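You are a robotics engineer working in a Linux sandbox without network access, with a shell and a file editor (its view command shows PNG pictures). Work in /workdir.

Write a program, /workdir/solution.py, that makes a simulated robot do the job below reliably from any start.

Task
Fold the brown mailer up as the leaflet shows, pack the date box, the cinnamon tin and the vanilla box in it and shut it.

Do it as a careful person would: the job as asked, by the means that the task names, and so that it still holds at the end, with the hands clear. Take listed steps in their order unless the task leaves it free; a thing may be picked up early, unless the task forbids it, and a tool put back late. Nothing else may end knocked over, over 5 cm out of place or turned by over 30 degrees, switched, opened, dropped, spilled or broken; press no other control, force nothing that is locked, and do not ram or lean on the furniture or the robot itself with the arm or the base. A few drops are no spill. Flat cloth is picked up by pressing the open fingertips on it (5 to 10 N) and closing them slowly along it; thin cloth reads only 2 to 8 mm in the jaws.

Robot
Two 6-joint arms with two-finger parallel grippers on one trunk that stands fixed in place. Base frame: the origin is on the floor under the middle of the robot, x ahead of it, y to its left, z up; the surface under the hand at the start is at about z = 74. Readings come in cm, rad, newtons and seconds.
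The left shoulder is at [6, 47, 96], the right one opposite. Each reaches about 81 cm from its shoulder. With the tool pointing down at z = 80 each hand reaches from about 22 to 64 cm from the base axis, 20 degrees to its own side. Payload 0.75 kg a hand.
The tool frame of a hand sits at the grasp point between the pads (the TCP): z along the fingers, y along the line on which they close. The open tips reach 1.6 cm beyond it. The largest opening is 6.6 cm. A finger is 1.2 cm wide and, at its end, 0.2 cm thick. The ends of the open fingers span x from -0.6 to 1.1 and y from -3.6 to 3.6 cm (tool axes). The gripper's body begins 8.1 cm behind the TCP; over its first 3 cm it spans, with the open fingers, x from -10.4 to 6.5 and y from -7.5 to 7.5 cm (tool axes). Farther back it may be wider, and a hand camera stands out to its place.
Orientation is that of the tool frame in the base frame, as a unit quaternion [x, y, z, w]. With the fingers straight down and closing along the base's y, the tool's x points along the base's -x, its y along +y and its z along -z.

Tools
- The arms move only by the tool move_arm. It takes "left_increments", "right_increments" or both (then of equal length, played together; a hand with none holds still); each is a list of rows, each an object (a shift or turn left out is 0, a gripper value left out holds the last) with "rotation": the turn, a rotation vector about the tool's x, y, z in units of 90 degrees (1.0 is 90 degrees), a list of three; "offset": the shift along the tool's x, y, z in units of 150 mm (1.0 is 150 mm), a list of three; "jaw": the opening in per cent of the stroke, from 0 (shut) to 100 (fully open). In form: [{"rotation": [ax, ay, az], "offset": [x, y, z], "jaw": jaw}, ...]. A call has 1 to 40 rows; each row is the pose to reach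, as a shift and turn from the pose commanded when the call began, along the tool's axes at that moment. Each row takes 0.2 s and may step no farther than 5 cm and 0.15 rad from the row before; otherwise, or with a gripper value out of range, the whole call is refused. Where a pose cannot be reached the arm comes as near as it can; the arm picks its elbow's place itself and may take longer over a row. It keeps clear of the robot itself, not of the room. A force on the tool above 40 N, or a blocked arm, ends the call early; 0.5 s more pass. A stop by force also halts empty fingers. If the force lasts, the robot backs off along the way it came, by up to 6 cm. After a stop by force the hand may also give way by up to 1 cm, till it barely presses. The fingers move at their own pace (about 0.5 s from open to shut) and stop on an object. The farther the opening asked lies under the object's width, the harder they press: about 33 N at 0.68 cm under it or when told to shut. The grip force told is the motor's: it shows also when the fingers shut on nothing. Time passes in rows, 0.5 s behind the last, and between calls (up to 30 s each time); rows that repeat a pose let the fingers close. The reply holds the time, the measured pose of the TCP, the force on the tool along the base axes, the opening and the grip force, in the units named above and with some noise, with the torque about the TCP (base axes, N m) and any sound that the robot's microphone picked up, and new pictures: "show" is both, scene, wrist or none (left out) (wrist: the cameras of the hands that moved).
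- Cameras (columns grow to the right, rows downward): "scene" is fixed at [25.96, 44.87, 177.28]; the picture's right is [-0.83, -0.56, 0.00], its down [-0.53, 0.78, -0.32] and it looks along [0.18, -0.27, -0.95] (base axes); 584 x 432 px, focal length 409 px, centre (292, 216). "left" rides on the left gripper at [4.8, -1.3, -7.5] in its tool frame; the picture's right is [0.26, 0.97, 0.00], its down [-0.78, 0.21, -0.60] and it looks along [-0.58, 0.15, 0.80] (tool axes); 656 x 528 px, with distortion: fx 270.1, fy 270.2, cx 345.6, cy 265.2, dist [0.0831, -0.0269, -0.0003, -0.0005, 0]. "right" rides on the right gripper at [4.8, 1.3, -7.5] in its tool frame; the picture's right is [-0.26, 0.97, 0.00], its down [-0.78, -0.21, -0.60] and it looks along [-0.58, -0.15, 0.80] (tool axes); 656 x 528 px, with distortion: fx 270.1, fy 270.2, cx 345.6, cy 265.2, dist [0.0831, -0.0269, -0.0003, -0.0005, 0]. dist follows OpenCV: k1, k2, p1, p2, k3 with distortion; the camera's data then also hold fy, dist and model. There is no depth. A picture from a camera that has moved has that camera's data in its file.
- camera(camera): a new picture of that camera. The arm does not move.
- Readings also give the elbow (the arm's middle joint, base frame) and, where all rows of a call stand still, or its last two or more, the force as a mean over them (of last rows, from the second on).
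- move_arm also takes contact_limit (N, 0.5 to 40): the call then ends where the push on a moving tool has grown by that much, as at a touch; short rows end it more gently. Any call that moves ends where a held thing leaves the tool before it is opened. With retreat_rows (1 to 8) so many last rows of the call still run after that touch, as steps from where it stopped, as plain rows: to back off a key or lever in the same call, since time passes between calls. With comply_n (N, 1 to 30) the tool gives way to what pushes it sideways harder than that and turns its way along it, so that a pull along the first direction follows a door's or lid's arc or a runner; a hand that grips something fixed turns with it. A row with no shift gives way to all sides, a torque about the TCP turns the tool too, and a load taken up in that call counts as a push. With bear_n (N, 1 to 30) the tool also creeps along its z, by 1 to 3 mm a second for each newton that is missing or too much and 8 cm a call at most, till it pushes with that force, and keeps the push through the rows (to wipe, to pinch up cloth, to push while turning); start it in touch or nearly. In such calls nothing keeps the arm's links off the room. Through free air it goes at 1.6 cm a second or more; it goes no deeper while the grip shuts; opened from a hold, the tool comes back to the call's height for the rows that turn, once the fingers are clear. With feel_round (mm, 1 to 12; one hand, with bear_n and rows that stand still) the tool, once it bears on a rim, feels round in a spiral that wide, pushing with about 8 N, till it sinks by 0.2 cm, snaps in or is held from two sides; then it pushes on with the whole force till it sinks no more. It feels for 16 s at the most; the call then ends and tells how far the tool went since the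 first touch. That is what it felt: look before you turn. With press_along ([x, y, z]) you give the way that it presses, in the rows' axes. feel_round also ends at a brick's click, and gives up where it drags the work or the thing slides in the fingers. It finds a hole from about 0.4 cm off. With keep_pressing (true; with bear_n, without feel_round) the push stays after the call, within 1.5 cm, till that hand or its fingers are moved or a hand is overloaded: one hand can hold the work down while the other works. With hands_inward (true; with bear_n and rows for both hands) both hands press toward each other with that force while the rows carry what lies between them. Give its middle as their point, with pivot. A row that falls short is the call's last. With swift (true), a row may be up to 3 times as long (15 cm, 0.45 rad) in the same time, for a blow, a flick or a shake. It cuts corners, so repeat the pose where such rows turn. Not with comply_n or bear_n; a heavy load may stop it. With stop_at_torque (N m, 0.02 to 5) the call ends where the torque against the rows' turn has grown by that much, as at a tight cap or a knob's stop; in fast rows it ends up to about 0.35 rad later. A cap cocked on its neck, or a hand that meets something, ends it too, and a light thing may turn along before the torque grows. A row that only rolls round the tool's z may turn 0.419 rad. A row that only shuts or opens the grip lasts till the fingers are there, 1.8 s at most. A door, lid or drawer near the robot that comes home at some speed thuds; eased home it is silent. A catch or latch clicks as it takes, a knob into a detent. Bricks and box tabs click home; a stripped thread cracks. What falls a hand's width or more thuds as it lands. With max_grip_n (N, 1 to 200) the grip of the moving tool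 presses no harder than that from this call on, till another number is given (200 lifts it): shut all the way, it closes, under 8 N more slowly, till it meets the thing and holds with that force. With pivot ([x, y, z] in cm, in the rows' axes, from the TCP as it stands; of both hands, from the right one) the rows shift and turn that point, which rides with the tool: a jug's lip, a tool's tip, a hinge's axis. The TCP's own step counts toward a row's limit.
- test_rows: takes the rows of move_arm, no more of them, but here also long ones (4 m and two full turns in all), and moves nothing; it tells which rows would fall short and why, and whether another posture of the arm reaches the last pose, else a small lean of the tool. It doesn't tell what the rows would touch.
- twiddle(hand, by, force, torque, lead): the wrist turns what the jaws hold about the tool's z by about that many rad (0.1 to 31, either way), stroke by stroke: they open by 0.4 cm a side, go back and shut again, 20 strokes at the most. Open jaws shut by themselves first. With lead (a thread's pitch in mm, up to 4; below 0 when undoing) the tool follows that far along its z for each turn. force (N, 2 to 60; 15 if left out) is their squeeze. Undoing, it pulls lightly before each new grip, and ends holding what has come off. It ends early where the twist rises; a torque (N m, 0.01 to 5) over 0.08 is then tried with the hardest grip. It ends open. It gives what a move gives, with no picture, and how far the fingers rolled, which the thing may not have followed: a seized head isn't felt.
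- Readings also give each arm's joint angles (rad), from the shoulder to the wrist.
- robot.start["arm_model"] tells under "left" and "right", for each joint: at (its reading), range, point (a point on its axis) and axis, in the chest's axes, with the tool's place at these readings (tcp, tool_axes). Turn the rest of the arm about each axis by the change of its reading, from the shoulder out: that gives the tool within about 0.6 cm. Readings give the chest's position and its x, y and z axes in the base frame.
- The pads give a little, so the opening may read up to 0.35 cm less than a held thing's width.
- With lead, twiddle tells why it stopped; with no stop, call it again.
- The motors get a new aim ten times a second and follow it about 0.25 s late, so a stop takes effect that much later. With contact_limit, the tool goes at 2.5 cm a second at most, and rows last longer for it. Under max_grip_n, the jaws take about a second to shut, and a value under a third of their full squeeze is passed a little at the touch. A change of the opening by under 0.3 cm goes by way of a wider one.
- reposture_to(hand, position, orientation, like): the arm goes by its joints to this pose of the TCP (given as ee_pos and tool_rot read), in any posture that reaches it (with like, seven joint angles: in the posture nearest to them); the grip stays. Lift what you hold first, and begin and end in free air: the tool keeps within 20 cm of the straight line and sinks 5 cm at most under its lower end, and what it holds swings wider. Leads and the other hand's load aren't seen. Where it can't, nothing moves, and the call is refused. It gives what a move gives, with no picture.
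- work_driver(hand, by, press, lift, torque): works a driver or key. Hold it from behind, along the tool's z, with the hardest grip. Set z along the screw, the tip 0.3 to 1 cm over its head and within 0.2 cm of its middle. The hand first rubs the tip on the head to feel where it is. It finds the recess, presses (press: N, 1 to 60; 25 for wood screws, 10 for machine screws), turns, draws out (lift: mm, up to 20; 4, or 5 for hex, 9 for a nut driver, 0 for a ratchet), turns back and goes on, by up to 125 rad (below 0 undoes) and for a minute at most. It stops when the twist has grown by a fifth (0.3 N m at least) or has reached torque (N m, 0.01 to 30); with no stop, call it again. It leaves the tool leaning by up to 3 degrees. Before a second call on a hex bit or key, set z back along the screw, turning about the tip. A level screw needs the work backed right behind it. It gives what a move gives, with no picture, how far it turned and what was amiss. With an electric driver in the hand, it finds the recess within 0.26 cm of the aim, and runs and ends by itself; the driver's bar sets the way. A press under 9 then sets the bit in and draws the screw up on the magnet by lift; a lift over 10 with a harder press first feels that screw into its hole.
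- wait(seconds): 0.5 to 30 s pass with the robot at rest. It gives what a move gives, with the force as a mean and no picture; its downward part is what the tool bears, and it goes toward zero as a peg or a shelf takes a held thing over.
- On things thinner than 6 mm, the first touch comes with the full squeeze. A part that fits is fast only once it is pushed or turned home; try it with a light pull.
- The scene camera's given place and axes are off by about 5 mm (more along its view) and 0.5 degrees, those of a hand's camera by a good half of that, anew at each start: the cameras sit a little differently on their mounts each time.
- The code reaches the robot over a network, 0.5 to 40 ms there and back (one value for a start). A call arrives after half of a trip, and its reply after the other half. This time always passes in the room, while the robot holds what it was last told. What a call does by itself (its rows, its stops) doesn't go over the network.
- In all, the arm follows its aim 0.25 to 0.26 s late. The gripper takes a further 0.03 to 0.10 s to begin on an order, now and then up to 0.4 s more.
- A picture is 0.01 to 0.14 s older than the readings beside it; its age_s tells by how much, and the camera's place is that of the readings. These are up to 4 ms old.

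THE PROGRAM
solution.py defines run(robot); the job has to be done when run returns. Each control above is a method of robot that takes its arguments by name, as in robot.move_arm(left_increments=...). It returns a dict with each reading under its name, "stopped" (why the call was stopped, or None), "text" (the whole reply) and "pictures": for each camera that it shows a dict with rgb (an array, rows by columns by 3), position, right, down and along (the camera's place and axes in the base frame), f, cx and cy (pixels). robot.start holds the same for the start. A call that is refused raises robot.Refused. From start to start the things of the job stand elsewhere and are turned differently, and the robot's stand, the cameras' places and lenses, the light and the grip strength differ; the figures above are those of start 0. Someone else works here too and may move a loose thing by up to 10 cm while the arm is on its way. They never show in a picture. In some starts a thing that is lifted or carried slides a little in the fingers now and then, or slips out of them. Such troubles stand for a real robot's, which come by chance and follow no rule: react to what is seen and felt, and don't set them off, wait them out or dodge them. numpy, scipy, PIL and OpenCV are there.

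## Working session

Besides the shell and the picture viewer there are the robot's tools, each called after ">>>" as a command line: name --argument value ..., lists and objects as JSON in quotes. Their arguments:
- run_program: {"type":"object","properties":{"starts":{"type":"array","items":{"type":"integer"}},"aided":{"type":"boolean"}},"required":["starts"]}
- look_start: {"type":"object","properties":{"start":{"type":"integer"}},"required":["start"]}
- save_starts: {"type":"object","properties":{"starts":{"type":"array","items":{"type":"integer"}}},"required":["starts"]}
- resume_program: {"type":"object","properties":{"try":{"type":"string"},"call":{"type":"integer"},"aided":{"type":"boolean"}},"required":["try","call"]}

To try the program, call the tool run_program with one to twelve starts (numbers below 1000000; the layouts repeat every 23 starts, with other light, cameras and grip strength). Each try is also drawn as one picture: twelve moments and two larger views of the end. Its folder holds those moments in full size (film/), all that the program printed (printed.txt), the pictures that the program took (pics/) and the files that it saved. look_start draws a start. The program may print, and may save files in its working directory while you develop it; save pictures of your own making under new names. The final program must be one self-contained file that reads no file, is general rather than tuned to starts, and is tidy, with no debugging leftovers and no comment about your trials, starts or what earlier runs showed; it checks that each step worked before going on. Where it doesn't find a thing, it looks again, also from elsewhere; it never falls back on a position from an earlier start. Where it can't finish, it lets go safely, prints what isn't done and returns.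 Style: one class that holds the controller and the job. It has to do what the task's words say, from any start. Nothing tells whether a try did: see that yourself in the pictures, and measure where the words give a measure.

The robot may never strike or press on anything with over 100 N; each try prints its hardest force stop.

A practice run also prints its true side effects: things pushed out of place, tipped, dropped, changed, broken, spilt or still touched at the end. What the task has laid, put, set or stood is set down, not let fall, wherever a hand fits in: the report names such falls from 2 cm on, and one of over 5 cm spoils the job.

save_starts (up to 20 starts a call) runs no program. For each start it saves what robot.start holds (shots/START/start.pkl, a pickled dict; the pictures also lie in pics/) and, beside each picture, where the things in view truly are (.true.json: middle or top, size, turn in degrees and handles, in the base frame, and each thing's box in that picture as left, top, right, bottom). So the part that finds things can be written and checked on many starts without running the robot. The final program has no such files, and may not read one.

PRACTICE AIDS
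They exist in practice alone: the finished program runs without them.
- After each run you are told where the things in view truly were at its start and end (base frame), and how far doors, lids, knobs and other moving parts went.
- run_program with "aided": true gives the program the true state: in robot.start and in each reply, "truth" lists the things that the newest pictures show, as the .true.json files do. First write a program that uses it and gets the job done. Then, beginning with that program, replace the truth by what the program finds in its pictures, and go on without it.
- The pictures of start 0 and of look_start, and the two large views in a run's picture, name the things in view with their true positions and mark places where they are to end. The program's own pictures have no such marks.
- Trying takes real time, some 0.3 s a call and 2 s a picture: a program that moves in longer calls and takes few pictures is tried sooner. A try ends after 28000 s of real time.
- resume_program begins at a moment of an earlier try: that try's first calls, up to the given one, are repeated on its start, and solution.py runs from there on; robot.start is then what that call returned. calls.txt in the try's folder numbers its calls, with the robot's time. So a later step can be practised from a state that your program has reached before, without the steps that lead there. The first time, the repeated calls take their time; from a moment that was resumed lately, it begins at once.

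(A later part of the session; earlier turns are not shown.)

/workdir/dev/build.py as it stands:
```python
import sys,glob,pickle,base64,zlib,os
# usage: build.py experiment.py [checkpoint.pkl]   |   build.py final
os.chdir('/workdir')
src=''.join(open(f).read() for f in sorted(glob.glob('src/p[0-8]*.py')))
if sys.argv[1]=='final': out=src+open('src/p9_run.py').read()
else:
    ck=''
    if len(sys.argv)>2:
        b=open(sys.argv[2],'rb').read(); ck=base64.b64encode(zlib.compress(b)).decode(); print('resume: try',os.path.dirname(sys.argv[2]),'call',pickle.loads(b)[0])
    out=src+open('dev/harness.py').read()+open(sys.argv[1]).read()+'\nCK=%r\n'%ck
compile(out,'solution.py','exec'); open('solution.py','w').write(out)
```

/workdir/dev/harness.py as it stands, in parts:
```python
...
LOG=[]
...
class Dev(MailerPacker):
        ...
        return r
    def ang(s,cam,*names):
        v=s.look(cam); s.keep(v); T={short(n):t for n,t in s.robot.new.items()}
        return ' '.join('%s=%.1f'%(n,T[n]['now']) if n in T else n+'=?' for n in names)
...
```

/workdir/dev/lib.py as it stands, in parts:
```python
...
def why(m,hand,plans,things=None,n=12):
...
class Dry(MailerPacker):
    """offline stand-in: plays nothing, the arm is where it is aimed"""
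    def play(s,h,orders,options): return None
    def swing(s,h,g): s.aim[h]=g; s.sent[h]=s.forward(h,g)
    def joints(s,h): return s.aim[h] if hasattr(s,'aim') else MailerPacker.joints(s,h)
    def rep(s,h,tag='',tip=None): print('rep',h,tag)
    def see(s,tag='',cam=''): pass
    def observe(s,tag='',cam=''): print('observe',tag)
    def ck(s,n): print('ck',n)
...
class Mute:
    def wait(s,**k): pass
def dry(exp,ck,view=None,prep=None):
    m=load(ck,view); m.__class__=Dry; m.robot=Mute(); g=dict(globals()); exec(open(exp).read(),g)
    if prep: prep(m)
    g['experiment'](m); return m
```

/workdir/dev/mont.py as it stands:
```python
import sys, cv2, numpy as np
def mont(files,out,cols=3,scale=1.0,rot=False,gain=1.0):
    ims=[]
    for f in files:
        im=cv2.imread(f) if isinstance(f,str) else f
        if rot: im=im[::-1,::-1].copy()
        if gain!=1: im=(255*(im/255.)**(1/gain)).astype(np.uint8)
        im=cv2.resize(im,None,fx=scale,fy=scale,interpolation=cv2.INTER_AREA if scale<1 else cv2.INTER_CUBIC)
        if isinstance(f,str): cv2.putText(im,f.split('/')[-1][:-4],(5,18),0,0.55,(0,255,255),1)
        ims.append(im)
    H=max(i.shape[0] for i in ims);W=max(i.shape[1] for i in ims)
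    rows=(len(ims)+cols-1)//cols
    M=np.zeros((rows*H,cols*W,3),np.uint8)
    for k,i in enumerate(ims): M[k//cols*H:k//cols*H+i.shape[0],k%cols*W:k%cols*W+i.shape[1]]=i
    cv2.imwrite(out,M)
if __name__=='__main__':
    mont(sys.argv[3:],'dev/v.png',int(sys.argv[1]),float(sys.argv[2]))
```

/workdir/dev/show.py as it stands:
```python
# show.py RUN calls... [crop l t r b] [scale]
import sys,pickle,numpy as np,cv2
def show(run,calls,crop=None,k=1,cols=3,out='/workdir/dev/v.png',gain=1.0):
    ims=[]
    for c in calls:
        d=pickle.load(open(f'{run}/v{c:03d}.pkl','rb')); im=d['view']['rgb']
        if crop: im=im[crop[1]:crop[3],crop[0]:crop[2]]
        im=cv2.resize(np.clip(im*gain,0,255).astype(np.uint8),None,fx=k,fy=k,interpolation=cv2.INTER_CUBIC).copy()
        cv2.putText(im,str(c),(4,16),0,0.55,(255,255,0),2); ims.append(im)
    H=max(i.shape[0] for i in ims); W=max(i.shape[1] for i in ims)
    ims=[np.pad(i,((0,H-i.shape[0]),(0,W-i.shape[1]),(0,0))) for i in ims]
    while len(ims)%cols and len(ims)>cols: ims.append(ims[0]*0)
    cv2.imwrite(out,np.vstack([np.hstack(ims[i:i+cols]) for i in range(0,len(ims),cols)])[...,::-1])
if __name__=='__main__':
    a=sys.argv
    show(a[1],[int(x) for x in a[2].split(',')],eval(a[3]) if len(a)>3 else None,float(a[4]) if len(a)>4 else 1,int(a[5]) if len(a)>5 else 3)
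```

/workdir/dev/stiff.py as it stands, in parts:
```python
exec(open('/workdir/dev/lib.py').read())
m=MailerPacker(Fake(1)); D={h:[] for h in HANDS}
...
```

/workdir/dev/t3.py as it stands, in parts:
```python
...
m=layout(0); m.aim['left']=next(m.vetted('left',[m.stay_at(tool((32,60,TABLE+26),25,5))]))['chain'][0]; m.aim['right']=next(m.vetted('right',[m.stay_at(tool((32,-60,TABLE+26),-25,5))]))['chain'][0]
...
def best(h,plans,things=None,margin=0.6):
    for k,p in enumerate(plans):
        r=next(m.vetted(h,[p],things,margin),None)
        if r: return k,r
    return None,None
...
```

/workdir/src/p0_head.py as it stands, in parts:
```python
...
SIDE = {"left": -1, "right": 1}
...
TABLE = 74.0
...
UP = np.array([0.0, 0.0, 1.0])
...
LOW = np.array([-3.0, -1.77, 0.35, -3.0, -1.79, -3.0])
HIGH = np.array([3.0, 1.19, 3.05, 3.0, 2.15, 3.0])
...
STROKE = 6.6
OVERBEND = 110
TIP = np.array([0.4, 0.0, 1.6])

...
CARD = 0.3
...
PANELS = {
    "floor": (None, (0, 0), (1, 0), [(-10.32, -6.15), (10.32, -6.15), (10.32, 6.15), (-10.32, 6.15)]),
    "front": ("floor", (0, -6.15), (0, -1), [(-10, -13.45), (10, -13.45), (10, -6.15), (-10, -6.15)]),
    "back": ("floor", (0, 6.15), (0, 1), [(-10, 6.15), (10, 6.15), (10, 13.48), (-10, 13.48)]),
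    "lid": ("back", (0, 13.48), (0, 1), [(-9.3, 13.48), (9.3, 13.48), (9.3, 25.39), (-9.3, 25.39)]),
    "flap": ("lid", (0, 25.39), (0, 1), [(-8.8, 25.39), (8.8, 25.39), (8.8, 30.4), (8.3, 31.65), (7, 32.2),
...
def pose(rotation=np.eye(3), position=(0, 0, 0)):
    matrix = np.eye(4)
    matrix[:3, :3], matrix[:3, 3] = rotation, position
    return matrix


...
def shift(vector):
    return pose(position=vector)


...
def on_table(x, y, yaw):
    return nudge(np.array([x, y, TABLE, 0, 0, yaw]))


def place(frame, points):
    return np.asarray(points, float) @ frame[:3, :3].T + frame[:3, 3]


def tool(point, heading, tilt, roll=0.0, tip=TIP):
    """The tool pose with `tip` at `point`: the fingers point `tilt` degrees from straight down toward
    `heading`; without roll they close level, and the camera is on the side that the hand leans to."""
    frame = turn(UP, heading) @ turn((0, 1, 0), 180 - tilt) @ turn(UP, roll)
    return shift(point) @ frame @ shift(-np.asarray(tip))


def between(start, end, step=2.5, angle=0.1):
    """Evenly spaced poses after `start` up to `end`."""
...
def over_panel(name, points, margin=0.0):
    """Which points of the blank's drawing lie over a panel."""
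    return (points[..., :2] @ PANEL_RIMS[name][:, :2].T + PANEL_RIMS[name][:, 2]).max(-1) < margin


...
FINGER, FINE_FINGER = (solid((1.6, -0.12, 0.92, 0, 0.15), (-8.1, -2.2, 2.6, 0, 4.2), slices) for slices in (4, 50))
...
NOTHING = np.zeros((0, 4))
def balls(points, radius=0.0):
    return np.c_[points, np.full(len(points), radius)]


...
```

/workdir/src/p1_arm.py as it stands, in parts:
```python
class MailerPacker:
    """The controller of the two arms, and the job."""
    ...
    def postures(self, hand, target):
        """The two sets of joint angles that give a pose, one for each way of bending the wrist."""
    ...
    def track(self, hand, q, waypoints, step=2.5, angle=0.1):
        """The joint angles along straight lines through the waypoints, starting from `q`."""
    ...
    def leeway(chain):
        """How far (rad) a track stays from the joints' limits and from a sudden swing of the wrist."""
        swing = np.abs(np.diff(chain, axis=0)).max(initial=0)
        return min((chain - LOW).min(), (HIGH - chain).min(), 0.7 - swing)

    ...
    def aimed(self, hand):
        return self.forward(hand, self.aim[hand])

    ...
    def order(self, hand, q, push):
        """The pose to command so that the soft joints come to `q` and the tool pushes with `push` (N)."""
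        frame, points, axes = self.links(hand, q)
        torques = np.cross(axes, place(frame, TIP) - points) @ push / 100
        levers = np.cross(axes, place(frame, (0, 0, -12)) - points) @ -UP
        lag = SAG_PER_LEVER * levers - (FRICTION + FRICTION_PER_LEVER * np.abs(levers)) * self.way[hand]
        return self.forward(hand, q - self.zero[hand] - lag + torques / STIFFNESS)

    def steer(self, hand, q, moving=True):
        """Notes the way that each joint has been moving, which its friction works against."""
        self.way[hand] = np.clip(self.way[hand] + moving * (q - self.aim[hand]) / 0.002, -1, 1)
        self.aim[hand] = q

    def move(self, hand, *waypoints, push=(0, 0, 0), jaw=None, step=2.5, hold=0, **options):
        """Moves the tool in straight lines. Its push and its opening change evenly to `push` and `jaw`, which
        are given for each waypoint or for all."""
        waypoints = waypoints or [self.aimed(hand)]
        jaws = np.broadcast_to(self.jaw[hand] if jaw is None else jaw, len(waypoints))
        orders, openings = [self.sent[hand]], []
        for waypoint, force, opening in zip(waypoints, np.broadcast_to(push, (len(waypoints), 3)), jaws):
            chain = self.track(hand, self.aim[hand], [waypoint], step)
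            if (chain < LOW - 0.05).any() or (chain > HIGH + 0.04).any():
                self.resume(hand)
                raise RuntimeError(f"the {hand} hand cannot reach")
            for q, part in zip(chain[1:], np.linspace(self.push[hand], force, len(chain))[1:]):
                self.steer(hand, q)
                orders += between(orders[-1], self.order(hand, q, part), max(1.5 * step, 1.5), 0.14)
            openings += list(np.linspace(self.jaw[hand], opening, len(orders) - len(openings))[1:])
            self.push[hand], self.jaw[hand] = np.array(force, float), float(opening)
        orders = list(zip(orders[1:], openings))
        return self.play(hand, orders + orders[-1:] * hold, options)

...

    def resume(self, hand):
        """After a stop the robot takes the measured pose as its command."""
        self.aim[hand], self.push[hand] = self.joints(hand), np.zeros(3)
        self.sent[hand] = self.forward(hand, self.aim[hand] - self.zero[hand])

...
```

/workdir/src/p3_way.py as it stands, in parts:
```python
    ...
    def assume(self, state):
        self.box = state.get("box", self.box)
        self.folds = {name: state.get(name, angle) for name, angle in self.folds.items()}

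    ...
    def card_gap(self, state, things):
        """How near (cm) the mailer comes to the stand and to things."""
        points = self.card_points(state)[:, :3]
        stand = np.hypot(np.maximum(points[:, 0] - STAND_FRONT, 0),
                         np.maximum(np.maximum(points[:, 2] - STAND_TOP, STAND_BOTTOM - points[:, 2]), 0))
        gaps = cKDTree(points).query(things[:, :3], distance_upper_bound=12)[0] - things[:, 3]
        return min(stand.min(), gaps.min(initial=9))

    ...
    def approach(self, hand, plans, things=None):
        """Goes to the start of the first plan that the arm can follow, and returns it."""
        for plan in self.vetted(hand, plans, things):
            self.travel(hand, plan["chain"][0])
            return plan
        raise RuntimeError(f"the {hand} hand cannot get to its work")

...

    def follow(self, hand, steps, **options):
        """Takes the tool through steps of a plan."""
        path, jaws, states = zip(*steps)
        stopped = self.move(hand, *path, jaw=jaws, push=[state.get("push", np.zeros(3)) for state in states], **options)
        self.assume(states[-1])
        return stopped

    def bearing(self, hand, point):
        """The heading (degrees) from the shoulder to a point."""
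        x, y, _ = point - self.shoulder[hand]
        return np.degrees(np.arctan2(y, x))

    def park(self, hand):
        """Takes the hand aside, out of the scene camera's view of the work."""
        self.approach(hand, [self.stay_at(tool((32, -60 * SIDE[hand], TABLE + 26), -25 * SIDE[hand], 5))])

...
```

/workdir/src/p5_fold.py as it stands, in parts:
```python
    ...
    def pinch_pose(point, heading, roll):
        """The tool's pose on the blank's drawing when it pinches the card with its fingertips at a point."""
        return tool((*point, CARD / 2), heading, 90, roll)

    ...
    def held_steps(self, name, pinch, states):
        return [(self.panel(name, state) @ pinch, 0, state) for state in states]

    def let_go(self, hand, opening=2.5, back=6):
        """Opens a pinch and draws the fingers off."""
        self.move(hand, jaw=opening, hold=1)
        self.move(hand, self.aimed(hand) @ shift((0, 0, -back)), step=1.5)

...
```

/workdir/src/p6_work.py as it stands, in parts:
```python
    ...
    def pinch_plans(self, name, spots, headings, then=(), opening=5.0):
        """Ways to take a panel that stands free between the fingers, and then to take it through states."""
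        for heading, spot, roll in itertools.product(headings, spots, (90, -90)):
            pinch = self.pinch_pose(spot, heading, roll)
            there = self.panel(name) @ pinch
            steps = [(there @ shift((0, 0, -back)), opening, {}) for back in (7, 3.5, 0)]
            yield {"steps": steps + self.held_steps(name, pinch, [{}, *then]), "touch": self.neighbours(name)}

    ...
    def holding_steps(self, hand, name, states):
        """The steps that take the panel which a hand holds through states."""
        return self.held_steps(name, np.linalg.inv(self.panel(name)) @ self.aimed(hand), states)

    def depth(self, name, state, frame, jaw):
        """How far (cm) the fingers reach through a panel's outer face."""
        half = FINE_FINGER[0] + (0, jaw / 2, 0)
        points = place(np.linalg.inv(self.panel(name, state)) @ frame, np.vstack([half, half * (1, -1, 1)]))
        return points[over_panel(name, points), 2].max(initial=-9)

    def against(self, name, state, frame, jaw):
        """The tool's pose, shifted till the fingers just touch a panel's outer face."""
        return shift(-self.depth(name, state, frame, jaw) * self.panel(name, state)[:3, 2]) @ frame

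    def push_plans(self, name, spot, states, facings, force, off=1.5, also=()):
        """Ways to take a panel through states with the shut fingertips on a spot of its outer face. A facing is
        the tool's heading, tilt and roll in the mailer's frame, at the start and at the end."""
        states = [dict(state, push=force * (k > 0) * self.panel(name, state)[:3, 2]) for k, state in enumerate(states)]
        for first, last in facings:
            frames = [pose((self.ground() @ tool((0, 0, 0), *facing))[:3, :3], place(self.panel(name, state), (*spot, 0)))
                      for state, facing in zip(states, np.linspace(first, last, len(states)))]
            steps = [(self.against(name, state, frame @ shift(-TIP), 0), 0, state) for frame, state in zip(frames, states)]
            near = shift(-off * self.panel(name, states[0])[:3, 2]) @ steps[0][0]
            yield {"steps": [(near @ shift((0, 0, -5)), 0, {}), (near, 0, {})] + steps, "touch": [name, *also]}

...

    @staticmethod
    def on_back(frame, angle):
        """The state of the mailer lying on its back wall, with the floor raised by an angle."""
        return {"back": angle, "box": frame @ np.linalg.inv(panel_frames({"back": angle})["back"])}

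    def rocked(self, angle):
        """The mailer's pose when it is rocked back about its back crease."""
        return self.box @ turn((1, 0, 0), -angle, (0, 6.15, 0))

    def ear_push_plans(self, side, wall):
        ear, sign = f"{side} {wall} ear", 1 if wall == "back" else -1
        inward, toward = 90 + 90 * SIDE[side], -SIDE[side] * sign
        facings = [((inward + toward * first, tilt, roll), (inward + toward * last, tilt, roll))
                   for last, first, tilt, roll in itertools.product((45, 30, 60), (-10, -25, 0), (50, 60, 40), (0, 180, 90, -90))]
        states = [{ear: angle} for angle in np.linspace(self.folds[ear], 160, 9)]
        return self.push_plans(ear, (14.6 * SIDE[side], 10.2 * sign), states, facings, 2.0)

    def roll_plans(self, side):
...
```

```bash
cd /workdir
python3 - <<'E'
s=open('src/p1_arm.py').read()
a=s.index('    def move(self, hand'); b=s.index('    def resume(self, hand)')
s=s[:a]+'''    def leg(self, hand, last, waypoint, force, jaw, step):
        """The poses and openings to command on a straight way; the push and the opening change evenly."""
        chain, orders = self.track(hand, self.aim[hand], [waypoint], step), [last]
        if (chain < LOW - 0.05).any() or (chain > HIGH + 0.04).any():
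            self.resume(hand)
            raise RuntimeError(f"the {hand} hand cannot reach")
        for q, part in zip(chain[1:], np.linspace(self.push[hand], force, len(chain))[1:]):
            self.steer(hand, q)
            orders += between(orders[-1], self.order(hand, q, part), max(1.5 * step, 1.5), 0.14)
        openings = np.linspace(self.jaw[hand], jaw, len(orders))
        self.push[hand], self.jaw[hand] = np.array(force, float), float(jaw)
        return list(zip(orders, openings))[1:]

    def drive(self, ways, step=2.5, hold=0, **options):
        """Takes one hand, or both in step, through waypoints, each with a push and an opening."""
        orders = {hand: [(self.sent[hand], self.jaw[hand])] for hand in ways}
        for stage in zip(*ways.values()):
            legs = {hand: self.leg(hand, orders[hand][-1][0], *goal, step) for hand, goal in zip(ways, stage)}
            count = max(map(len, legs.values()))
            for hand, leg in legs.items():
                orders[hand] += [leg[k * len(leg) // count] for k in range(count)]
        return self.play({hand: rows[1:] + rows[-1:] * hold for hand, rows in orders.items()}, options)

    def move(self, hand, *waypoints, push=(0, 0, 0), jaw=None, **options):
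        jaw = self.jaw[hand] if jaw is None else jaw
        return self.drive({hand: [(frame, push, jaw) for frame in waypoints or [self.aimed(hand)]]}, **options)

    def play(self, orders, options):
        """Sends poses and openings as rows. Returns why they were stopped, if they were."""
        while any(orders.values()):
            backs, rows = {hand: np.linalg.inv(self.sent[hand]) for hand in orders}, {hand: [] for hand in orders}
            while any(orders.values()) and all(len(part) < 40 and not (part and np.linalg.norm(part[-1]["rotation"]) > 1.6)
                                               for part in rows.values()):
                for hand, part in rows.items():
                    self.sent[hand], opening = orders[hand].pop(0)
                    row = backs[hand] @ self.sent[hand]
                    part.append({"offset": (row[:3, 3] / 15).tolist(), "jaw": float(np.clip(100 * opening / STROKE, 0, 100)),
                                 "rotation": (Rotation.from_matrix(row[:3, :3]).as_rotvec() / (np.pi / 2)).tolist()})
            self.reply = self.robot.move_arm(**{f"{hand}_increments": part for hand, part in rows.items()}, **options)
            if self.reply["stopped"] or "out of reach" in self.reply["text"]:
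                for hand in orders:
                    self.resume(hand)
                return self.reply["stopped"] or "out of reach"
        return None

'''+s[b:]
open('src/p1_arm.py','w').write(s)
s=open('src/p3_way.py').read()
a=s.index('    def follow(self'); b=s.index('    def bearing(')
s=s[:a]+'''    def follow(self, hand, steps, **options):
        return self.follow_all({hand: steps}, **options)

    def follow_all(self, plans, **options):
        """Takes one hand or both through steps of their plans."""
        stopped = self.drive({hand: [(frame, state.get("push", np.zeros(3)), jaw) for frame, jaw, state in steps]
                              for hand, steps in plans.items()}, **options)
        for steps in plans.values():
            self.assume(steps[-1][2])
        return stopped

'''+s[b:]
open('src/p3_way.py','w').write(s)
s=open('dev/harness.py').read()
a=s.index('    def play(s,h,orders'); b=s.index('    def ang(')
s=s[:a]+'''    def play(s,orders,options):
        r=MailerPacker.play(s,orders,options)
        if not r:
            for h in orders: LOG.append((s.robot.n,h,s.sent[h],s.joints(h)-s.zero[h],np.r_[s.reply[h+'_wrist_force'],s.reply[h+'_wrist_torque']],s.way[h].copy(),s.push[h].copy(),s.aim[h]-s.zero[h]))
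        return r
'''+s[b:]
open('dev/harness.py','w').write(s)
s=open('dev/lib.py').read()
s=s.replace("    def play(s,h,orders,options): return None","    def play(s,orders,options):\n        for h in orders: s.sent[h]=orders[h][-1][0]")
open('dev/lib.py','w').write(s)
E
cd dev; cat > t4.py <<'E'
exec(open('t3.py').read().split('for x,y,yaw')[0])
def fold(a): e=np.interp(a,(90,150),(0,-52)); return {'back':a,'left back ear':e,'right back ear':e}
A=np.linspace(90,175,9)
for x,y,yaw in [(42,26,-115),(42,28,-110),(44,26,-125),(40,28,-100),(44,25,-135),(40,29,-90),(46,24,-140)]:
    m.box=on_table(x,y,np.radians(yaw)); m.aim=dict(park); m.folds={n:0. for n in PANELS}; m.folds['back']=90
    then=[dict(fold(a),box=m.box) for a in A[1:]]
    o='(%d %d %d) gap %.1f %.1f'%(x,y,yaw,m.card_gap({},m.clutter),min(m.card_gap(s,m.clutter) for s in then))
    for sk in (33,27):
        k,L=best('left',[{'steps':m.held_steps('left back ear',m.pinch_pose((-12.1,11.1),-sk,-90),[{}]+then),'touch':['left back ear','back']}]); o+=' L%d %s'%(sk,L and round(m.leeway(L['chain']),2))
    for hd in (213,207,200):
        k,H=best('right',m.pinch_plans('right back ear',[(12.1,11.1)],[hd],then)); o+=' R%d %s'%(hd,H and (k,round(m.leeway(H['chain']),2),round(1.19-H['chain'][:,1].max(),2)))
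    print(o)
m.box=on_table(42,26,np.radians(-115)); then=[dict(fold(a),box=m.box) for a in A[1:]]
why(m,'right',m.pinch_plans('right back ear',[(12.1,11.1)],[213],then))
E
python3 t4.py | sed 's/np.float64//g'
```

```text
(42 26 -115) gap 1.7 1.7 L33 0.15 L27 0.04 R213 None R207 None R200 None
(42 28 -110) gap 2.0 2.0 L33 0.21 L27 0.1 R213 None R207 None R200 None
(44 26 -125) gap 3.0 3.0 L33 None L27 None R213 None R207 None R200 None
(40 28 -100) gap 1.6 1.6 L33 0.17 L27 0.22 R213 None R207 None R200 None
(44 25 -135) gap 5.1 5.1 L33 None L27 None R213 None R207 None R200 None
(40 29 -90) gap 1.7 1.7 L33 0.12 L27 0.15 R213 None R207 None R200 None
(46 24 -140) gap 5.3 5.3 L33 None L27 None R213 None R207 None R200 None
  lee -0.10 step 11 joint 1 swing 0.56
  lee -0.06 step 11 joint 1 swing 0.62
```

```bash
cd /workdir/dev; cat > t4.py <<'E'
exec(open('t3.py').read().split('for x,y,yaw')[0])
A=np.linspace(90,175,9)
for x,y,yaw in [(42,26,-115),(40,28,-100),(40,24,-115),(38,26,-115)]:
  for E in (-45,-60,-75):
    def fold(a): e=np.interp(a,(90,150),(0,E)); return {'back':a,'left back ear':e,'right back ear':e}
    m.box=on_table(x,y,np.radians(yaw)); m.aim=dict(park); m.folds={n:0. for n in PANELS}; m.folds['back']=90
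    then=[dict(fold(a),box=m.box) for a in A[1:]]
    for hd in (213,):
        p=next(m.pinch_plans('right back ear',[(12.1,11.1)],[hd],then))
        print(x,y,yaw,E,hd,np.array([m.postures('right',f)[0][1] for f,j,s in p['steps']]),place(p['steps'][-1][0],(0,0,-20)))
E
python3 t4.py | sed 's/np.float64//g'
```

```text
42 26 -115 -45 213 [0.7  0.82 0.94 0.94 0.94 0.94 0.95 0.97 1.02 1.08 1.12 1.2 ] [23.1   8.18 89.72]
42 26 -115 -60 213 [0.7  0.82 0.94 0.94 0.95 0.96 0.98 1.04 1.17 1.36 1.38 1.43] [25.1  11.82 92.89]
42 26 -115 -75 213 [0.7  0.82 0.94 0.94 0.95 0.98 1.04 1.21 1.33 1.33 1.35 1.39] [27.29 16.11 94.88]
40 28 -100 -45 213 [0.84 0.96 1.1  1.1  1.1  1.09 1.09 1.1  1.12 1.13 1.12 1.15] [26.35  5.89 89.72]
40 28 -100 -60 213 [0.84 0.96 1.1  1.1  1.12 1.14 1.19 1.32 1.36 1.36 1.38 1.43] [27.34  9.92 92.89]
40 28 -100 -75 213 [0.84 0.96 1.1  1.1  1.14 1.22 1.39 1.35 1.33 1.33 1.35 1.39] [28.35 14.64 94.88]
40 24 -115 -45 213 [0.64 0.75 0.86 0.86 0.86 0.86 0.87 0.88 0.91 0.96 1.01 1.09] [21.1   6.18 89.72]
40 24 -115 -60 213 [0.64 0.75 0.86 0.86 0.87 0.87 0.88 0.92 1.   1.11 1.15 1.23] [23.1   9.82 92.89]
40 24 -115 -75 213 [0.64 0.75 0.86 0.86 0.87 0.89 0.92 1.02 1.33 1.33 1.35 1.39] [25.29 14.11 94.88]
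38 26 -115 -45 213 [0.65 0.76 0.88 0.88 0.88 0.88 0.89 0.91 0.95 1.01 1.07 1.15] [19.1   8.18 89.72]
38 26 -115 -60 213 [0.65 0.76 0.88 0.88 0.88 0.89 0.91 0.95 1.05 1.2  1.27 1.43] [21.1  11.82 92.89]
38 26 -115 -75 213 [0.65 0.76 0.88 0.88 0.89 0.9  0.95 1.05 1.33 1.33 1.35 1.39] [23.29 16.11 94.88]
```

```bash
cd /workdir; python3 - <<'E'
s=open('src/p6_work.py').read()
a=s.index('    def depth('); b=s.index('    def push_plans(')
s=s[:a]+'''    def against(self, name, state, frame, jaw, face=-1):
        """The tool's pose, shifted till the fingers just touch a panel's outer face (or, with 1, its inner one)."""
        panel, half = self.panel(name, state), FINE_FINGER[0] + (0, jaw / 2, 0)
        points = place(np.linalg.inv(panel) @ frame, np.vstack([half, half * (1, -1, 1)]))
        gap = (face * (points[over_panel(name, points), 2] - CARD / 2)).min(initial=9) - CARD / 2
        return shift(-face * gap * panel[:3, 2]) @ frame

'''+s[b:]
s+='''
    @staticmethod
    def creased(angle):
        """The back wall folded forward, with its ears bent out of the side walls' way."""
        ears = np.interp(angle, (100, 150), (0, -55))
        return {"back": angle, "left back ear": ears, "right back ear": ears}

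    def ramp_plans(self):
        """Ways to hold the right fingers where the right back ear comes down on them and is bent back."""
        ear, last = "right back ear", self.creased(CREASE)
        for tilt, heading, roll in itertools.product((60, 55, 64), (180, 165, 195), (180, 0)):
            facing = self.box @ tool((0, 0, 0), heading, tilt, roll)
            frame = pose(facing[:3, :3], place(self.panel(ear, last), (13.3, 10.4, CARD))) @ shift(-TIP)
            frame = self.against(ear, last, frame, 0, 1)
            steps = [(frame, 0, self.creased(angle)) for angle in np.linspace(90, CREASE, 12)]
            yield {"steps": [(frame @ shift((0, 0, -6)), 0, {})] + steps, "touch": [ear, "right outer"]}
'''
open('src/p6_work.py','w').write(s)
s=open('src/p0_head.py').read()
s=s.replace("OVERBEND = 110\n","OVERBEND, CREASE = 110, 175\n")
open('src/p0_head.py','w').write(s)
E
cd dev; cat > t4.py <<'E'
exec(open('t3.py').read().split('for x,y,yaw')[0])
A=np.linspace(90,175,9)
for x,y,yaw in [(42,26,-115),(42,28,-110),(40,28,-100),(40,29,-90),(42,28,-100),(44,28,-105)]:
    m.box=on_table(x,y,np.radians(yaw)); m.aim=dict(park); m.folds={n:0. for n in PANELS}; m.folds['back']=90
    then=[dict(m.creased(a),box=m.box) for a in A[1:]]
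    o='(%d %d %d) gap %.1f %.1f'%(x,y,yaw,m.card_gap({},m.clutter),min(m.card_gap(s,m.clutter) for s in then))
    for sk in (33,27):
        k,L=best('left',[{'steps':m.held_steps('left back ear',m.pinch_pose((-12.1,11.1),-sk,-90),[{}]+then),'touch':['left back ear','back']}]); o+=' L%d %s'%(sk,L and round(m.leeway(L['chain']),2))
    k,H=best('right',m.ramp_plans()); o+=' R %s'%(H and (k,round(m.leeway(H['chain']),2),place(np.linalg.inv(m.box)@H['path'][-1],TIP)),)
    print(o)
m.box=on_table(40,28,np.radians(-100))
why(m,'right',m.ramp_plans(),n=8)
E
python3 t4.py | sed 's/np.float64//g'
```

```text
(42 26 -115) gap 1.7 1.7 L33 0.15 L27 0.08 R (1, (0.21), array([12.41,  2.12,  2.85]))
(42 28 -110) gap 2.0 2.0 L33 0.21 L27 0.13 R (1, (0.15), array([12.41,  2.12,  2.85]))
(40 28 -100) gap 1.6 1.6 L33 0.13 L27 0.2 R (1, (0.12), array([12.41,  2.12,  2.85]))
(40 29 -90) gap 1.7 1.7 L33 0.06 L27 0.11 R (3, (0.06), array([12.42,  2.12,  2.85]))
(42 28 -100) gap 1.5 1.5 L33 0.14 L27 0.21 R (1, (0.08), array([12.41,  2.12,  2.85]))
(44 28 -105) gap 1.5 1.5 L33 0.2 L27 0.18 R (1, (0.08), array([12.41,  2.12,  2.85]))
z [ 0.15  0.85 -0.5 ] lee 0.11 clear [-0.8 -1.2 -1.2 -1.2 -1.2 -1.2 -1.2 -1.2 -1.2 -1.2 -1.2 -1.2 -1.2]
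z [ 0.15  0.85 -0.5 ] lee 0.11 clear [-0.8 -1.2 -1.2 -1.2 -1.2 -1.2 -1.2 -1.2 -1.2 -1.2 -1.2 -1.2 -1.2]
z [ 0.15  0.85 -0.5 ] lee 0.12 clear [1.3 1.1 0.9 1.1 1.1 1.1 1.1 1.1 1.1 1.1 1.1 1.1 1.1]
z [ 0.15  0.85 -0.5 ] lee 0.12 clear [1.3 1.1 0.9 1.1 1.1 1.1 1.1 1.1 1.1 1.1 1.1 1.1 1.1]
z [ 0.37  0.78 -0.5 ] lee 0.15 clear [-0.9 -1.2 -1.2 -1.2 -1.2 -1.2 -1.2 -1.2 -1.2 -1.2 -1.2 -1.2 -1.2]
z [ 0.37  0.78 -0.5 ] lee 0.09 clear [-0.9 -1.2 -1.2 -1.2 -1.2 -1.2 -1.2 -1.2 -1.2 -1.2 -1.2 -1.2 -1.2]
z [ 0.37  0.78 -0.5 ] lee 0.11 clear [2.2 1.1 1.1 1.1 1.  1.1 1.1 0.9 1.1 1.1 1.1 1.1 1.1]
z [ 0.37  0.78 -0.5 ] lee 0.16 clear [2.2 1.1 1.1 1.1 1.  1.1 1.1 0.9 1.1 1.1 1.1 1.1 1.1]
```

```bash
cd /workdir; cat > dev/e16.py <<'E'
def experiment(m):
    E='left back ear'; goal=on_table(41,28,np.radians(-106)); N=10
    boxes=between(m.box,goal,np.linalg.norm(goal[:3,3]-m.box[:3,3])/9.99,9)
    states=[{'back':a,E:np.interp(a,(0,70),(45,0)),'box':boxes[k]} for k,a in enumerate(np.linspace(10,90,N))]
    G=np.linalg.inv(m.panel(E))@m.aimed('left')
    m.follow('left',m.holding_steps('left',E,states),step=1.5,hold=1); m.rep('left','90'); m.observe('up'); m.ck('up')
    K=m.approach('right',m.ramp_plans()); m.move('right',jaw=0); m.follow('right',K['steps'][1:2],step=1.5,hold=1); m.rep('right','ramp')
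    S=m.held_steps(E,G,[m.creased(a) for a in (90,100,110,120,130,140,150,158,165,171,176)])
    for p,j,s in S:
        f=np.interp(s['back'],(90,176),(5,15))
        m.follow('left',[(p,j,dict(s,push=f*m.panel('back',s)[:3,2]*(1,1,1) if s['back']>125 else -f*UP))],step=0.8,hold=1)
        if s['back']>115: m.rep('left','%.0f'%s['back']); m.see()
    m.robot.wait(seconds=14); m.see(); m.rep('right','ramp'); m.ck('hard')
    m.follow('left',S[:-1][::-1],step=1,hold=1); m.see()
    m.follow('right',K['steps'][:1]); m.park('right'); m.observe('90'); m.ck('creased')
    m.let_go('left',4,6); m.observe('free')
E
cd dev; python3 - <<'E'
from lib import *
dry('e16.py','../runs/030_start1/ck_pinch.pkl')
E
cd ..; python3 dev/build.py dev/e16.py runs/030_start1/ck_pinch.pkl
```

```text
rep left 90
observe up
ck up
rep right ramp
rep left 120
rep left 130
rep left 140
rep left 150
rep left 158
rep left 165
rep left 171
rep left 176
rep right ramp
ck hard
observe 90
ck creased
observe free
resume: try runs/030_start1 call 95
```

>>> resume_program --try "runs/030_start1" --call 95 --aided true

```text
start 1: the program ran to its end; ended at 168 s after 36 calls; force stops 0; side effects: none; picture: runs/040_start1/film.png
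truly, at the start (base frame, cm): brown mailer middle [34.6, 19.7, 74.1], turned -80.0 degrees; date box middle [52.7, -15.7, 76.4], turned 149.0 degrees; brown mailer inside top [35.0, 19.8, 74.3], turned -80.0 degrees; cinnamon tin middle [48.8, -23.3, 76.4], turned 153.0 degrees; vanilla box middle [45.2, -30.1, 76.4], turned 156.0 degrees; brown mailer right inner wall middle [38.5, -1.8, 74.1], turned to 0.0 degrees (shut 90.0, open 0.0); brown mailer right wall top middle [37.8, 2.0, 74.1], turned to 0.0 degrees (shut 90.0, open 0.0); brown mailer right outer wall middle [37.1, 6.0, 74.1], turned to -0.0 degrees (shut 90.0, open 0.0); brown mailer front wall middle [25.0, 18.0, 74.1], turned to 0.0 degrees (shut 90.0, open 0.0); brown mailer right front ear middle [27.4, 5.4, 74.1], turned to -0.0 degrees (shut 90.0, open 0.0); goods board middle [49.0, -22.8, 74.8], turned 152.0 degrees; brown mailer back wall middle [44.2, 21.5, 74.1], turned to -0.0 degrees (shut 90.0, open 0.0); brown mailer right back ear middle [46.4, 8.9, 74.1], turned to 0.0 degrees (shut 90.0, open 0.0); brown mailer left front ear middle [22.8, 30.5, 74.1], turned to -0.0 degrees (shut 90.0, open 0.0); brown mailer left outer wall middle [32.1, 33.5, 74.1], turned to 0.0 degrees (shut 90.0, open 0.0); brown mailer left back ear middle [41.8, 34.0, 74.1], turned to 0.0 degrees (shut 90.0, open 0.0)
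truly, at the end (base frame, cm): brown mailer middle [41.2, 28.3, 74.1], turned -105.0 degrees; date box middle [52.7, -15.7, 76.4], turned 149.0 degrees; brown mailer inside top [41.6, 28.2, 74.3], turned -105.0 degrees; cinnamon tin middle [48.8, -23.3, 76.4], turned 153.0 degrees; vanilla box middle [45.2, -30.1, 76.4], turned 156.0 degrees; brown mailer left lid wing middle [49.9, 38.3, 87.5], turned to 8.9 degrees (shut 90.0, open 0.0); brown mailer left back ear middle [50.8, 39.0, 77.7], turned to -8.6 degrees (shut 90.0, open 0.0); brown mailer left wall top middle [45.8, 45.7, 74.2], turned to 1.1 degrees (shut 90.0, open 0.0); brown mailer left inner wall middle [46.8, 49.5, 74.4], turned to 0.9 degrees (shut 90.0, open 0.0); brown mailer left outer wall middle [44.8, 41.9, 74.2], turned to 0.4 degrees (shut 90.0, open 0.0); brown mailer lid middle [47.2, 26.7, 87.4], turned to -0.4 degrees (shut 90.0, open 0.0); brown mailer left front ear middle [35.1, 43.1, 74.3], turned to 1.3 degrees (shut 90.0, open 0.0); brown mailer back wall middle [47.1, 26.8, 77.8], turned to 89.7 degrees (shut 90.0, open 0.0); brown mailer tuck flap middle [47.3, 26.7, 96.7], turned to 0.0 degrees (shut 90.0, open 0.0); brown mailer front wall middle [31.7, 30.8, 74.2], turned to 0.7 degrees (shut 90.0, open 0.0); red napkin middle [65.3, 66.2, 77.5]
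truly, parts that move: brown mailer right inner wall turns from 90 (shut) to 0 (open) degrees: 0 at the start, -0.8 to 0 on the way, -0.4 at the end; brown mailer right wall top turns from 90 (shut) to 0 (open) degrees: 0 at the start, -1.1 to 0.5 on the way, -0.4 at the end; brown mailer right outer wall turns from 90 (shut) to 0 (open) degrees: -0 at the start, -4.9 to -0 on the way, -2.2 at the end; brown mailer front wall turns from 90 (shut) to 0 (open) degrees: 0 at the start, 0 to 0.8 on the way, 0.7 at the end; brown mailer right front ear turns from 90 (shut) to 0 (open) degrees: -0 at the start, -0 to 0.9 on the way, 0.9 at the end; brown mailer back wall turns from 90 (shut) to 0 (open) degrees: -0 at the start, -0.2 to 89.8 on the way, 89.7 at the end; brown mailer right back ear turns from 90 (shut) to 0 (open) degrees: 0 at the start, -72.1 to 1.2 on the way, -40.9 at the end; brown mailer left front ear turns from 90 (shut) to 0 (open) degrees: -0 at the start, -0 to 6.2 on the way, 1.3 at the end
   [96] 90 l tip [-11.74   5.95   4.95] err [ 0.36 -0.2  -0.15] F [-0.74  2.6   1.4 ] w 0.22
   [97] up back=87 Lbackear=-4 | box off [0.1 0.1 0. ] [-0. -0.  4.]
== ck up call 97 t=120
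   [101] ramp r tip [12.44  2.22  3.03] err [0.03 0.1  0.18] F [ 4.31 -1.02  2.19] w 0.01
   [105] 120 l tip [-11.75   4.18   4.59] err [ 0.2  -0.18 -0.24] F [0.63 0.43 7.4 ] w 0.17
   [106]  Lbackear=-23 | box off [-0.3  0.1  0.2] [-1. -1.  1.]
   [107] 130 l tip [-11.74   3.48   4.34] err [ 0.02 -0.37 -0.34] F [-0.7   5.67  4.01] w 0.23
   [108]  Lbackear=-33 Rbackear=-5 | box off [-0.4  0.   0.2] [-0. -1.  1.]
   [109] 140 l tip [-11.59   2.8    3.97] err [-0.08 -0.49 -0.48] F [-1.05  5.39  5.51] w 0.23
   [110]  Lbackear=-46 Louter=2 Rbackear=-11 | box off [-0.4  0.1  0.4] [-0. -2.  2.]
   [111] 150 l tip [-11.31   2.18   3.62] err [-0.11 -0.54 -0.49] F [-1.43  5.3   7.11] w 0.23
   [112]  Lbackear=-55 Rbackear=-30 | box off [-0.4 -0.2  0. ] [-2. -0.  2.]
   [113] 158 l tip [-11.27   1.85   3.28] err [-0.07 -0.35 -0.32] F [-0.26  4.63  9.51] w 0.22
   [114]  Lbackear=-54 Rbackear=-45 | box off [-0.3 -0.4  0. ] [-3. -0.  1.]
   [115] 165 l tip [-11.31   1.73   3.06] err [-0.11 -0.08 -0.03] F [-0.84  3.99 12.81] w 0.26
   [116]  Lbackear=-58 Louter=3 Rbackear=-57 | box off [-0.3 -0.5  0.5] [-6. -3.  1.]
   [117] 171 l tip [-11.22   1.63   2.89] err [-0.02  0.1   0.27] F [ 0.01  0.58 20.5 ] w 0.29
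   [118]  Lbackear=-65 Louter=6 Rbackear=-68 Router=-4 | box off [-0.4 -0.5  1.1] [-8. -6.  1.]
   [119] 176 l tip [-11.16   1.66   2.8 ] err [0.04 0.33 0.59] F [ 1.17 -3.38 26.79] w 0.35
   [120]  Lbackear=-66 Lfrontear=6 Louter=6 Rbackear=-71 Router=-5 | box off [-0.4 -0.5  1.2] [-12.  -6.   1.]
   [122]  Lbackear=-66 Lfrontear=6 Louter=7 Rbackear=-72 Router=-5 | box off [-0.4 -0.5  1.2] [-12.  -6.   0.]
   [122] ramp r tip [12.15  1.64  3.02] err [-0.25 -0.48  0.16] F [ 1.43 -0.92  1.7 ] w 0.01
== ck hard call 122 t=140
   [124]  back=90 Lbackear=3 Lwing=9 Louter=2 Ltop=2 Rbackear=-41 Router=-2 | box off [-0.5 -0.8  1.1] [-1. -4. -3.]
   [128] 90 back=90 Lbackear=2 Lwing=9 Louter=2 Rbackear=-41 | box off [-0.5 -0.6  0.9] [-0. -4. -3.]
== ck creased call 128 t=165
   [131] free back=90 Lbackear=-9 Lwing=9 | box off [-0.1  0.1 -0.9] [0. 4. 0.]
```

```bash
cd /workdir; python3 dev/show.py runs/040_start1 97,108,114,118,122,131 "(140,120,400,360)" 1.7 3
```

```text
(no output)
```

View /workdir/dev/v.png

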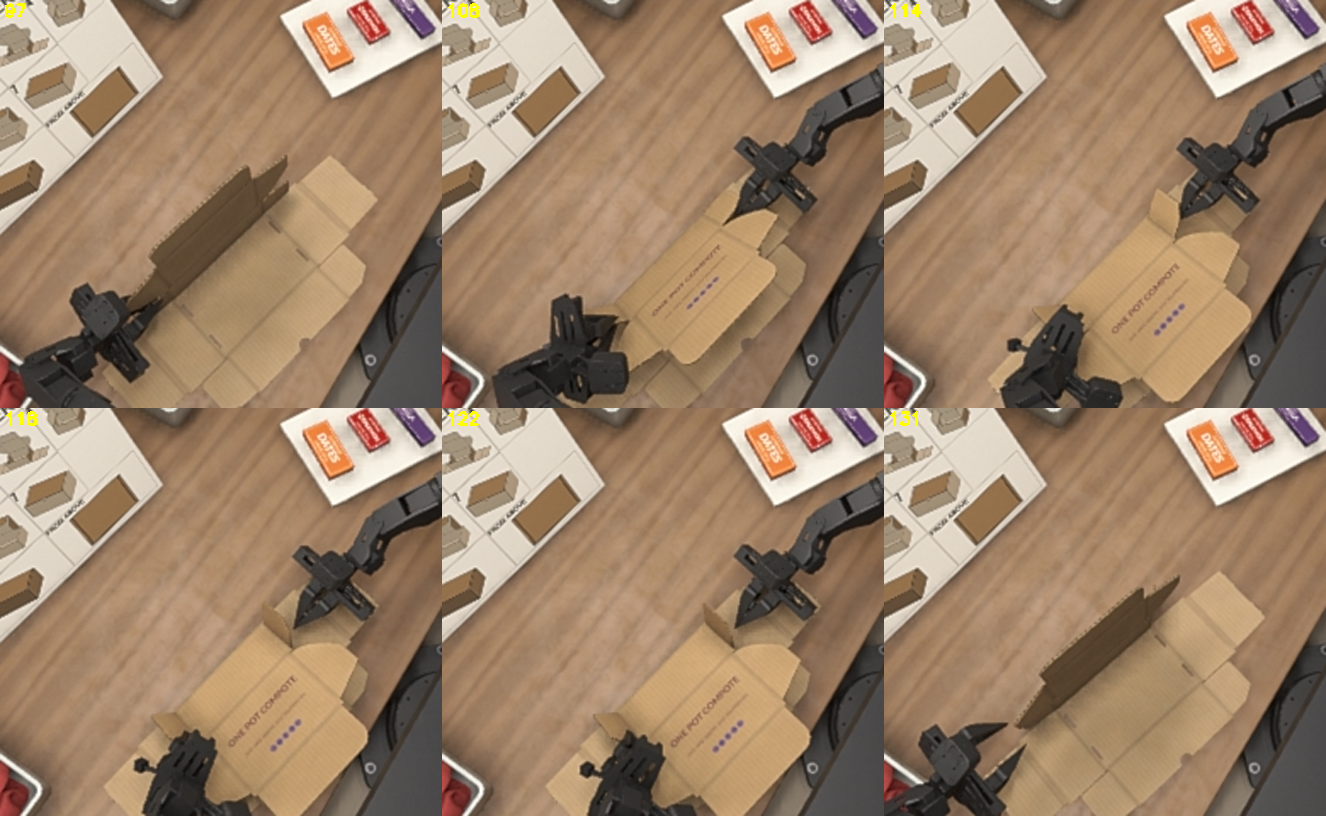

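```bash
cd /workdir
cd dev; cat > t4.py <<'E'
exec(open('t3.py').read().split('for x,y,yaw')[0])
m.clutter=NOTHING; E='left back ear'
for x,y,yaw in [(41,28,-105),(38,28,-105),(36,26,-95),(38,24,-110)]:
  for rock in (30,40,50,65,88):
    m.box=flat=on_table(x,y,np.radians(yaw)); m.aim=dict(park); m.jaw={'left':0,'right':6.6}; m.folds={n:0. for n in PANELS}; m.folds['back']=88; m.folds['right back ear']=-40
    st=[{'box':m.rocked(r),E:np.interp(88-r,(0,70),(45,0))} for r in np.linspace(0,rock,6)]
    k,L=best('left',[{'steps':m.held_steps(E,m.pinch_pose((-12.1,11.1),-33,-90),st),'touch':[E,'back']}])
    o='%d %d %d rock %d L %s'%(x,y,yaw,rock,L and round(m.leeway(L['chain']),2))
    if L:
        m.aim['left']=L['chain'][-1]; then=[{'front':91*k,'box':m.rocked(rock*(1-k))} for k in np.linspace(0,1,8)[1:]]; m.assume(st[-1])
        for hd in (150,140,130,120):
            k,H=best('right',m.pinch_plans('front',[(7.3,-10.6)],[hd],then),m.clutter); o+=' R%d %s'%(hd,H and (k,round(m.leeway(H['chain']),2),round(1.19-H['chain'][-1,1],2)))
    print(o)
E
python3 t4.py | sed 's/np.float64//g'
```

```text
41 28 -105 rock 30 L 0.1 R150 None R140 None R130 None R120 None
41 28 -105 rock 40 L 0.06 R150 None R140 None R130 None R120 None
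41 28 -105 rock 50 L None
41 28 -105 rock 65 L None
41 28 -105 rock 88 L None
38 28 -105 rock 30 L 0.2 R150 None R140 None R130 None R120 None
38 28 -105 rock 40 L 0.18 R150 None R140 None R130 None R120 None
38 28 -105 rock 50 L 0.14 R150 None R140 (1, (0.07), (0.07)) R130 None R120 None
38 28 -105 rock 65 L 0.06 R150 None R140 (1, (0.07), (0.07)) R130 None R120 None
38 28 -105 rock 88 L None
36 26 -95 rock 30 L 0.37 R150 None R140 None R130 None R120 None
36 26 -95 rock 40 L 0.35 R150 None R140 None R130 None R120 None
36 26 -95 rock 50 L 0.33 R150 None R140 (1, (0.19), (0.19)) R130 (1, (0.13), (0.13)) R120 None
36 26 -95 rock 65 L 0.26 R150 None R140 (0, (0.2), (0.2)) R130 (0, (0.1), (0.15)) R120 None
36 26 -95 rock 88 L 0.07 R150 None R140 (0, (0.16), (0.2)) R130 None R120 None
38 24 -110 rock 30 L 0.14 R150 None R140 None R130 None R120 None
38 24 -110 rock 40 L 0.11 R150 None R140 None R130 None R120 None
38 24 -110 rock 50 L 0.07 R150 None R140 (1, (0.21), (0.21)) R130 (1, (0.16), (0.16)) R120 None
38 24 -110 rock 65 L None
38 24 -110 rock 88 L None
```

```bash
cd /workdir/dev; cat > t5.py <<'E'
exec(open('t3.py').read().split('for x,y,yaw')[0])
def worst():
    g=[(x,y,TABLE+z) for x in np.arange(26,57,1.5) for y in np.arange(-12,4,1.5) for z in (0.2,1.6) if y<=np.interp(x,(26,35,44,56),(-1,1,3,-2))]
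    g+=[(x,y,TABLE+3.2) for x in np.arange(28,53,1.5) for y in np.arange(-12,0,1.5)]
    return balls(np.array(g))
m.clutter=worst()
def hold(h,spot=(0,-10.6),hds=(70,55,90)):
    return best(h,[{'steps':m.held_steps('front',m.pinch_pose(spot,hd,r),[{}]),'touch':['front']} for hd in hds for r in (90,-90)],m.clutter)
def setup(x,y,yaw,**f):
    m.box=on_table(x,y,np.radians(yaw)); m.aim=dict(park); m.jaw={'left':0,'right':0}; m.folds={n:0. for n in PANELS}; m.folds.update({'back':88,'front':91,'right back ear':-40,'left back ear':-10}); m.folds.update({k.replace('_',' '):v for k,v in f.items()})
def ear_plans(side,wall,top=155):
    ear, sign = f"{side} {wall} ear", 1 if wall == "back" else -1
    inward, toward = 90 + 90 * SIDE[side], -SIDE[side] * sign
    fac = [((inward + toward * first, tilt, roll), (inward + toward * last, tilt, roll)) for last, first, tilt, roll in itertools.product((45, 30, 15), (-10, -30), (50, 60), (0, 90, -90))]
    states = [{ear: angle} for angle in np.linspace(m.folds[ear], top, 8)]
    return fac,m.push_plans(ear, (14.6 * SIDE[side], 10.2 * sign), states, fac, 2.0)
if __name__=='__main__':
  for x,y,yaw in [(38,29,-90),(38,29,-105),(40,28,-115),(42,26,-125),(44,25,-135),(34,29,-90),(34,29,-105),(46,23,-150)]:
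    setup(x,y,yaw); k,H=hold('left',(-2,-10.6))
    o='(%d %d %d) gap %.1f H %s'%(x,y,yaw,m.card_gap({},m.clutter),k)
    if H:
        m.aim['left']=H['chain'][0]
        for w in ('back','front'):
            fac,pl=ear_plans('right',w); k,P=best('right',pl,margin=0.5); o+=' | %s %s'%(w,P and (fac[k],round(m.leeway(P['chain']),2))); m.folds[f'right {w} ear']=90
    print(o)
E
time python3 t5.py | sed 's/np.float64//g'
```

```text
(38 29 -90) gap 0.7 H 0 | back None | front None
(38 29 -105) gap 1.9 H 0 | back None | front None
(40 28 -115) gap 2.7 H 0 | back None | front None
(42 26 -125) gap 1.9 H 0 | back None | front None
(44 25 -135) gap 3.1 H 0 | back None | front None
(34 29 -90) gap 2.0 H 0 | back None | front None
(34 29 -105) gap 3.0 H 0 | back None | front None
(46 23 -150) gap 4.5 H 0 | back None | front None
real	0m26.783s
user	0m25.936s
sys	0m0.284s
```

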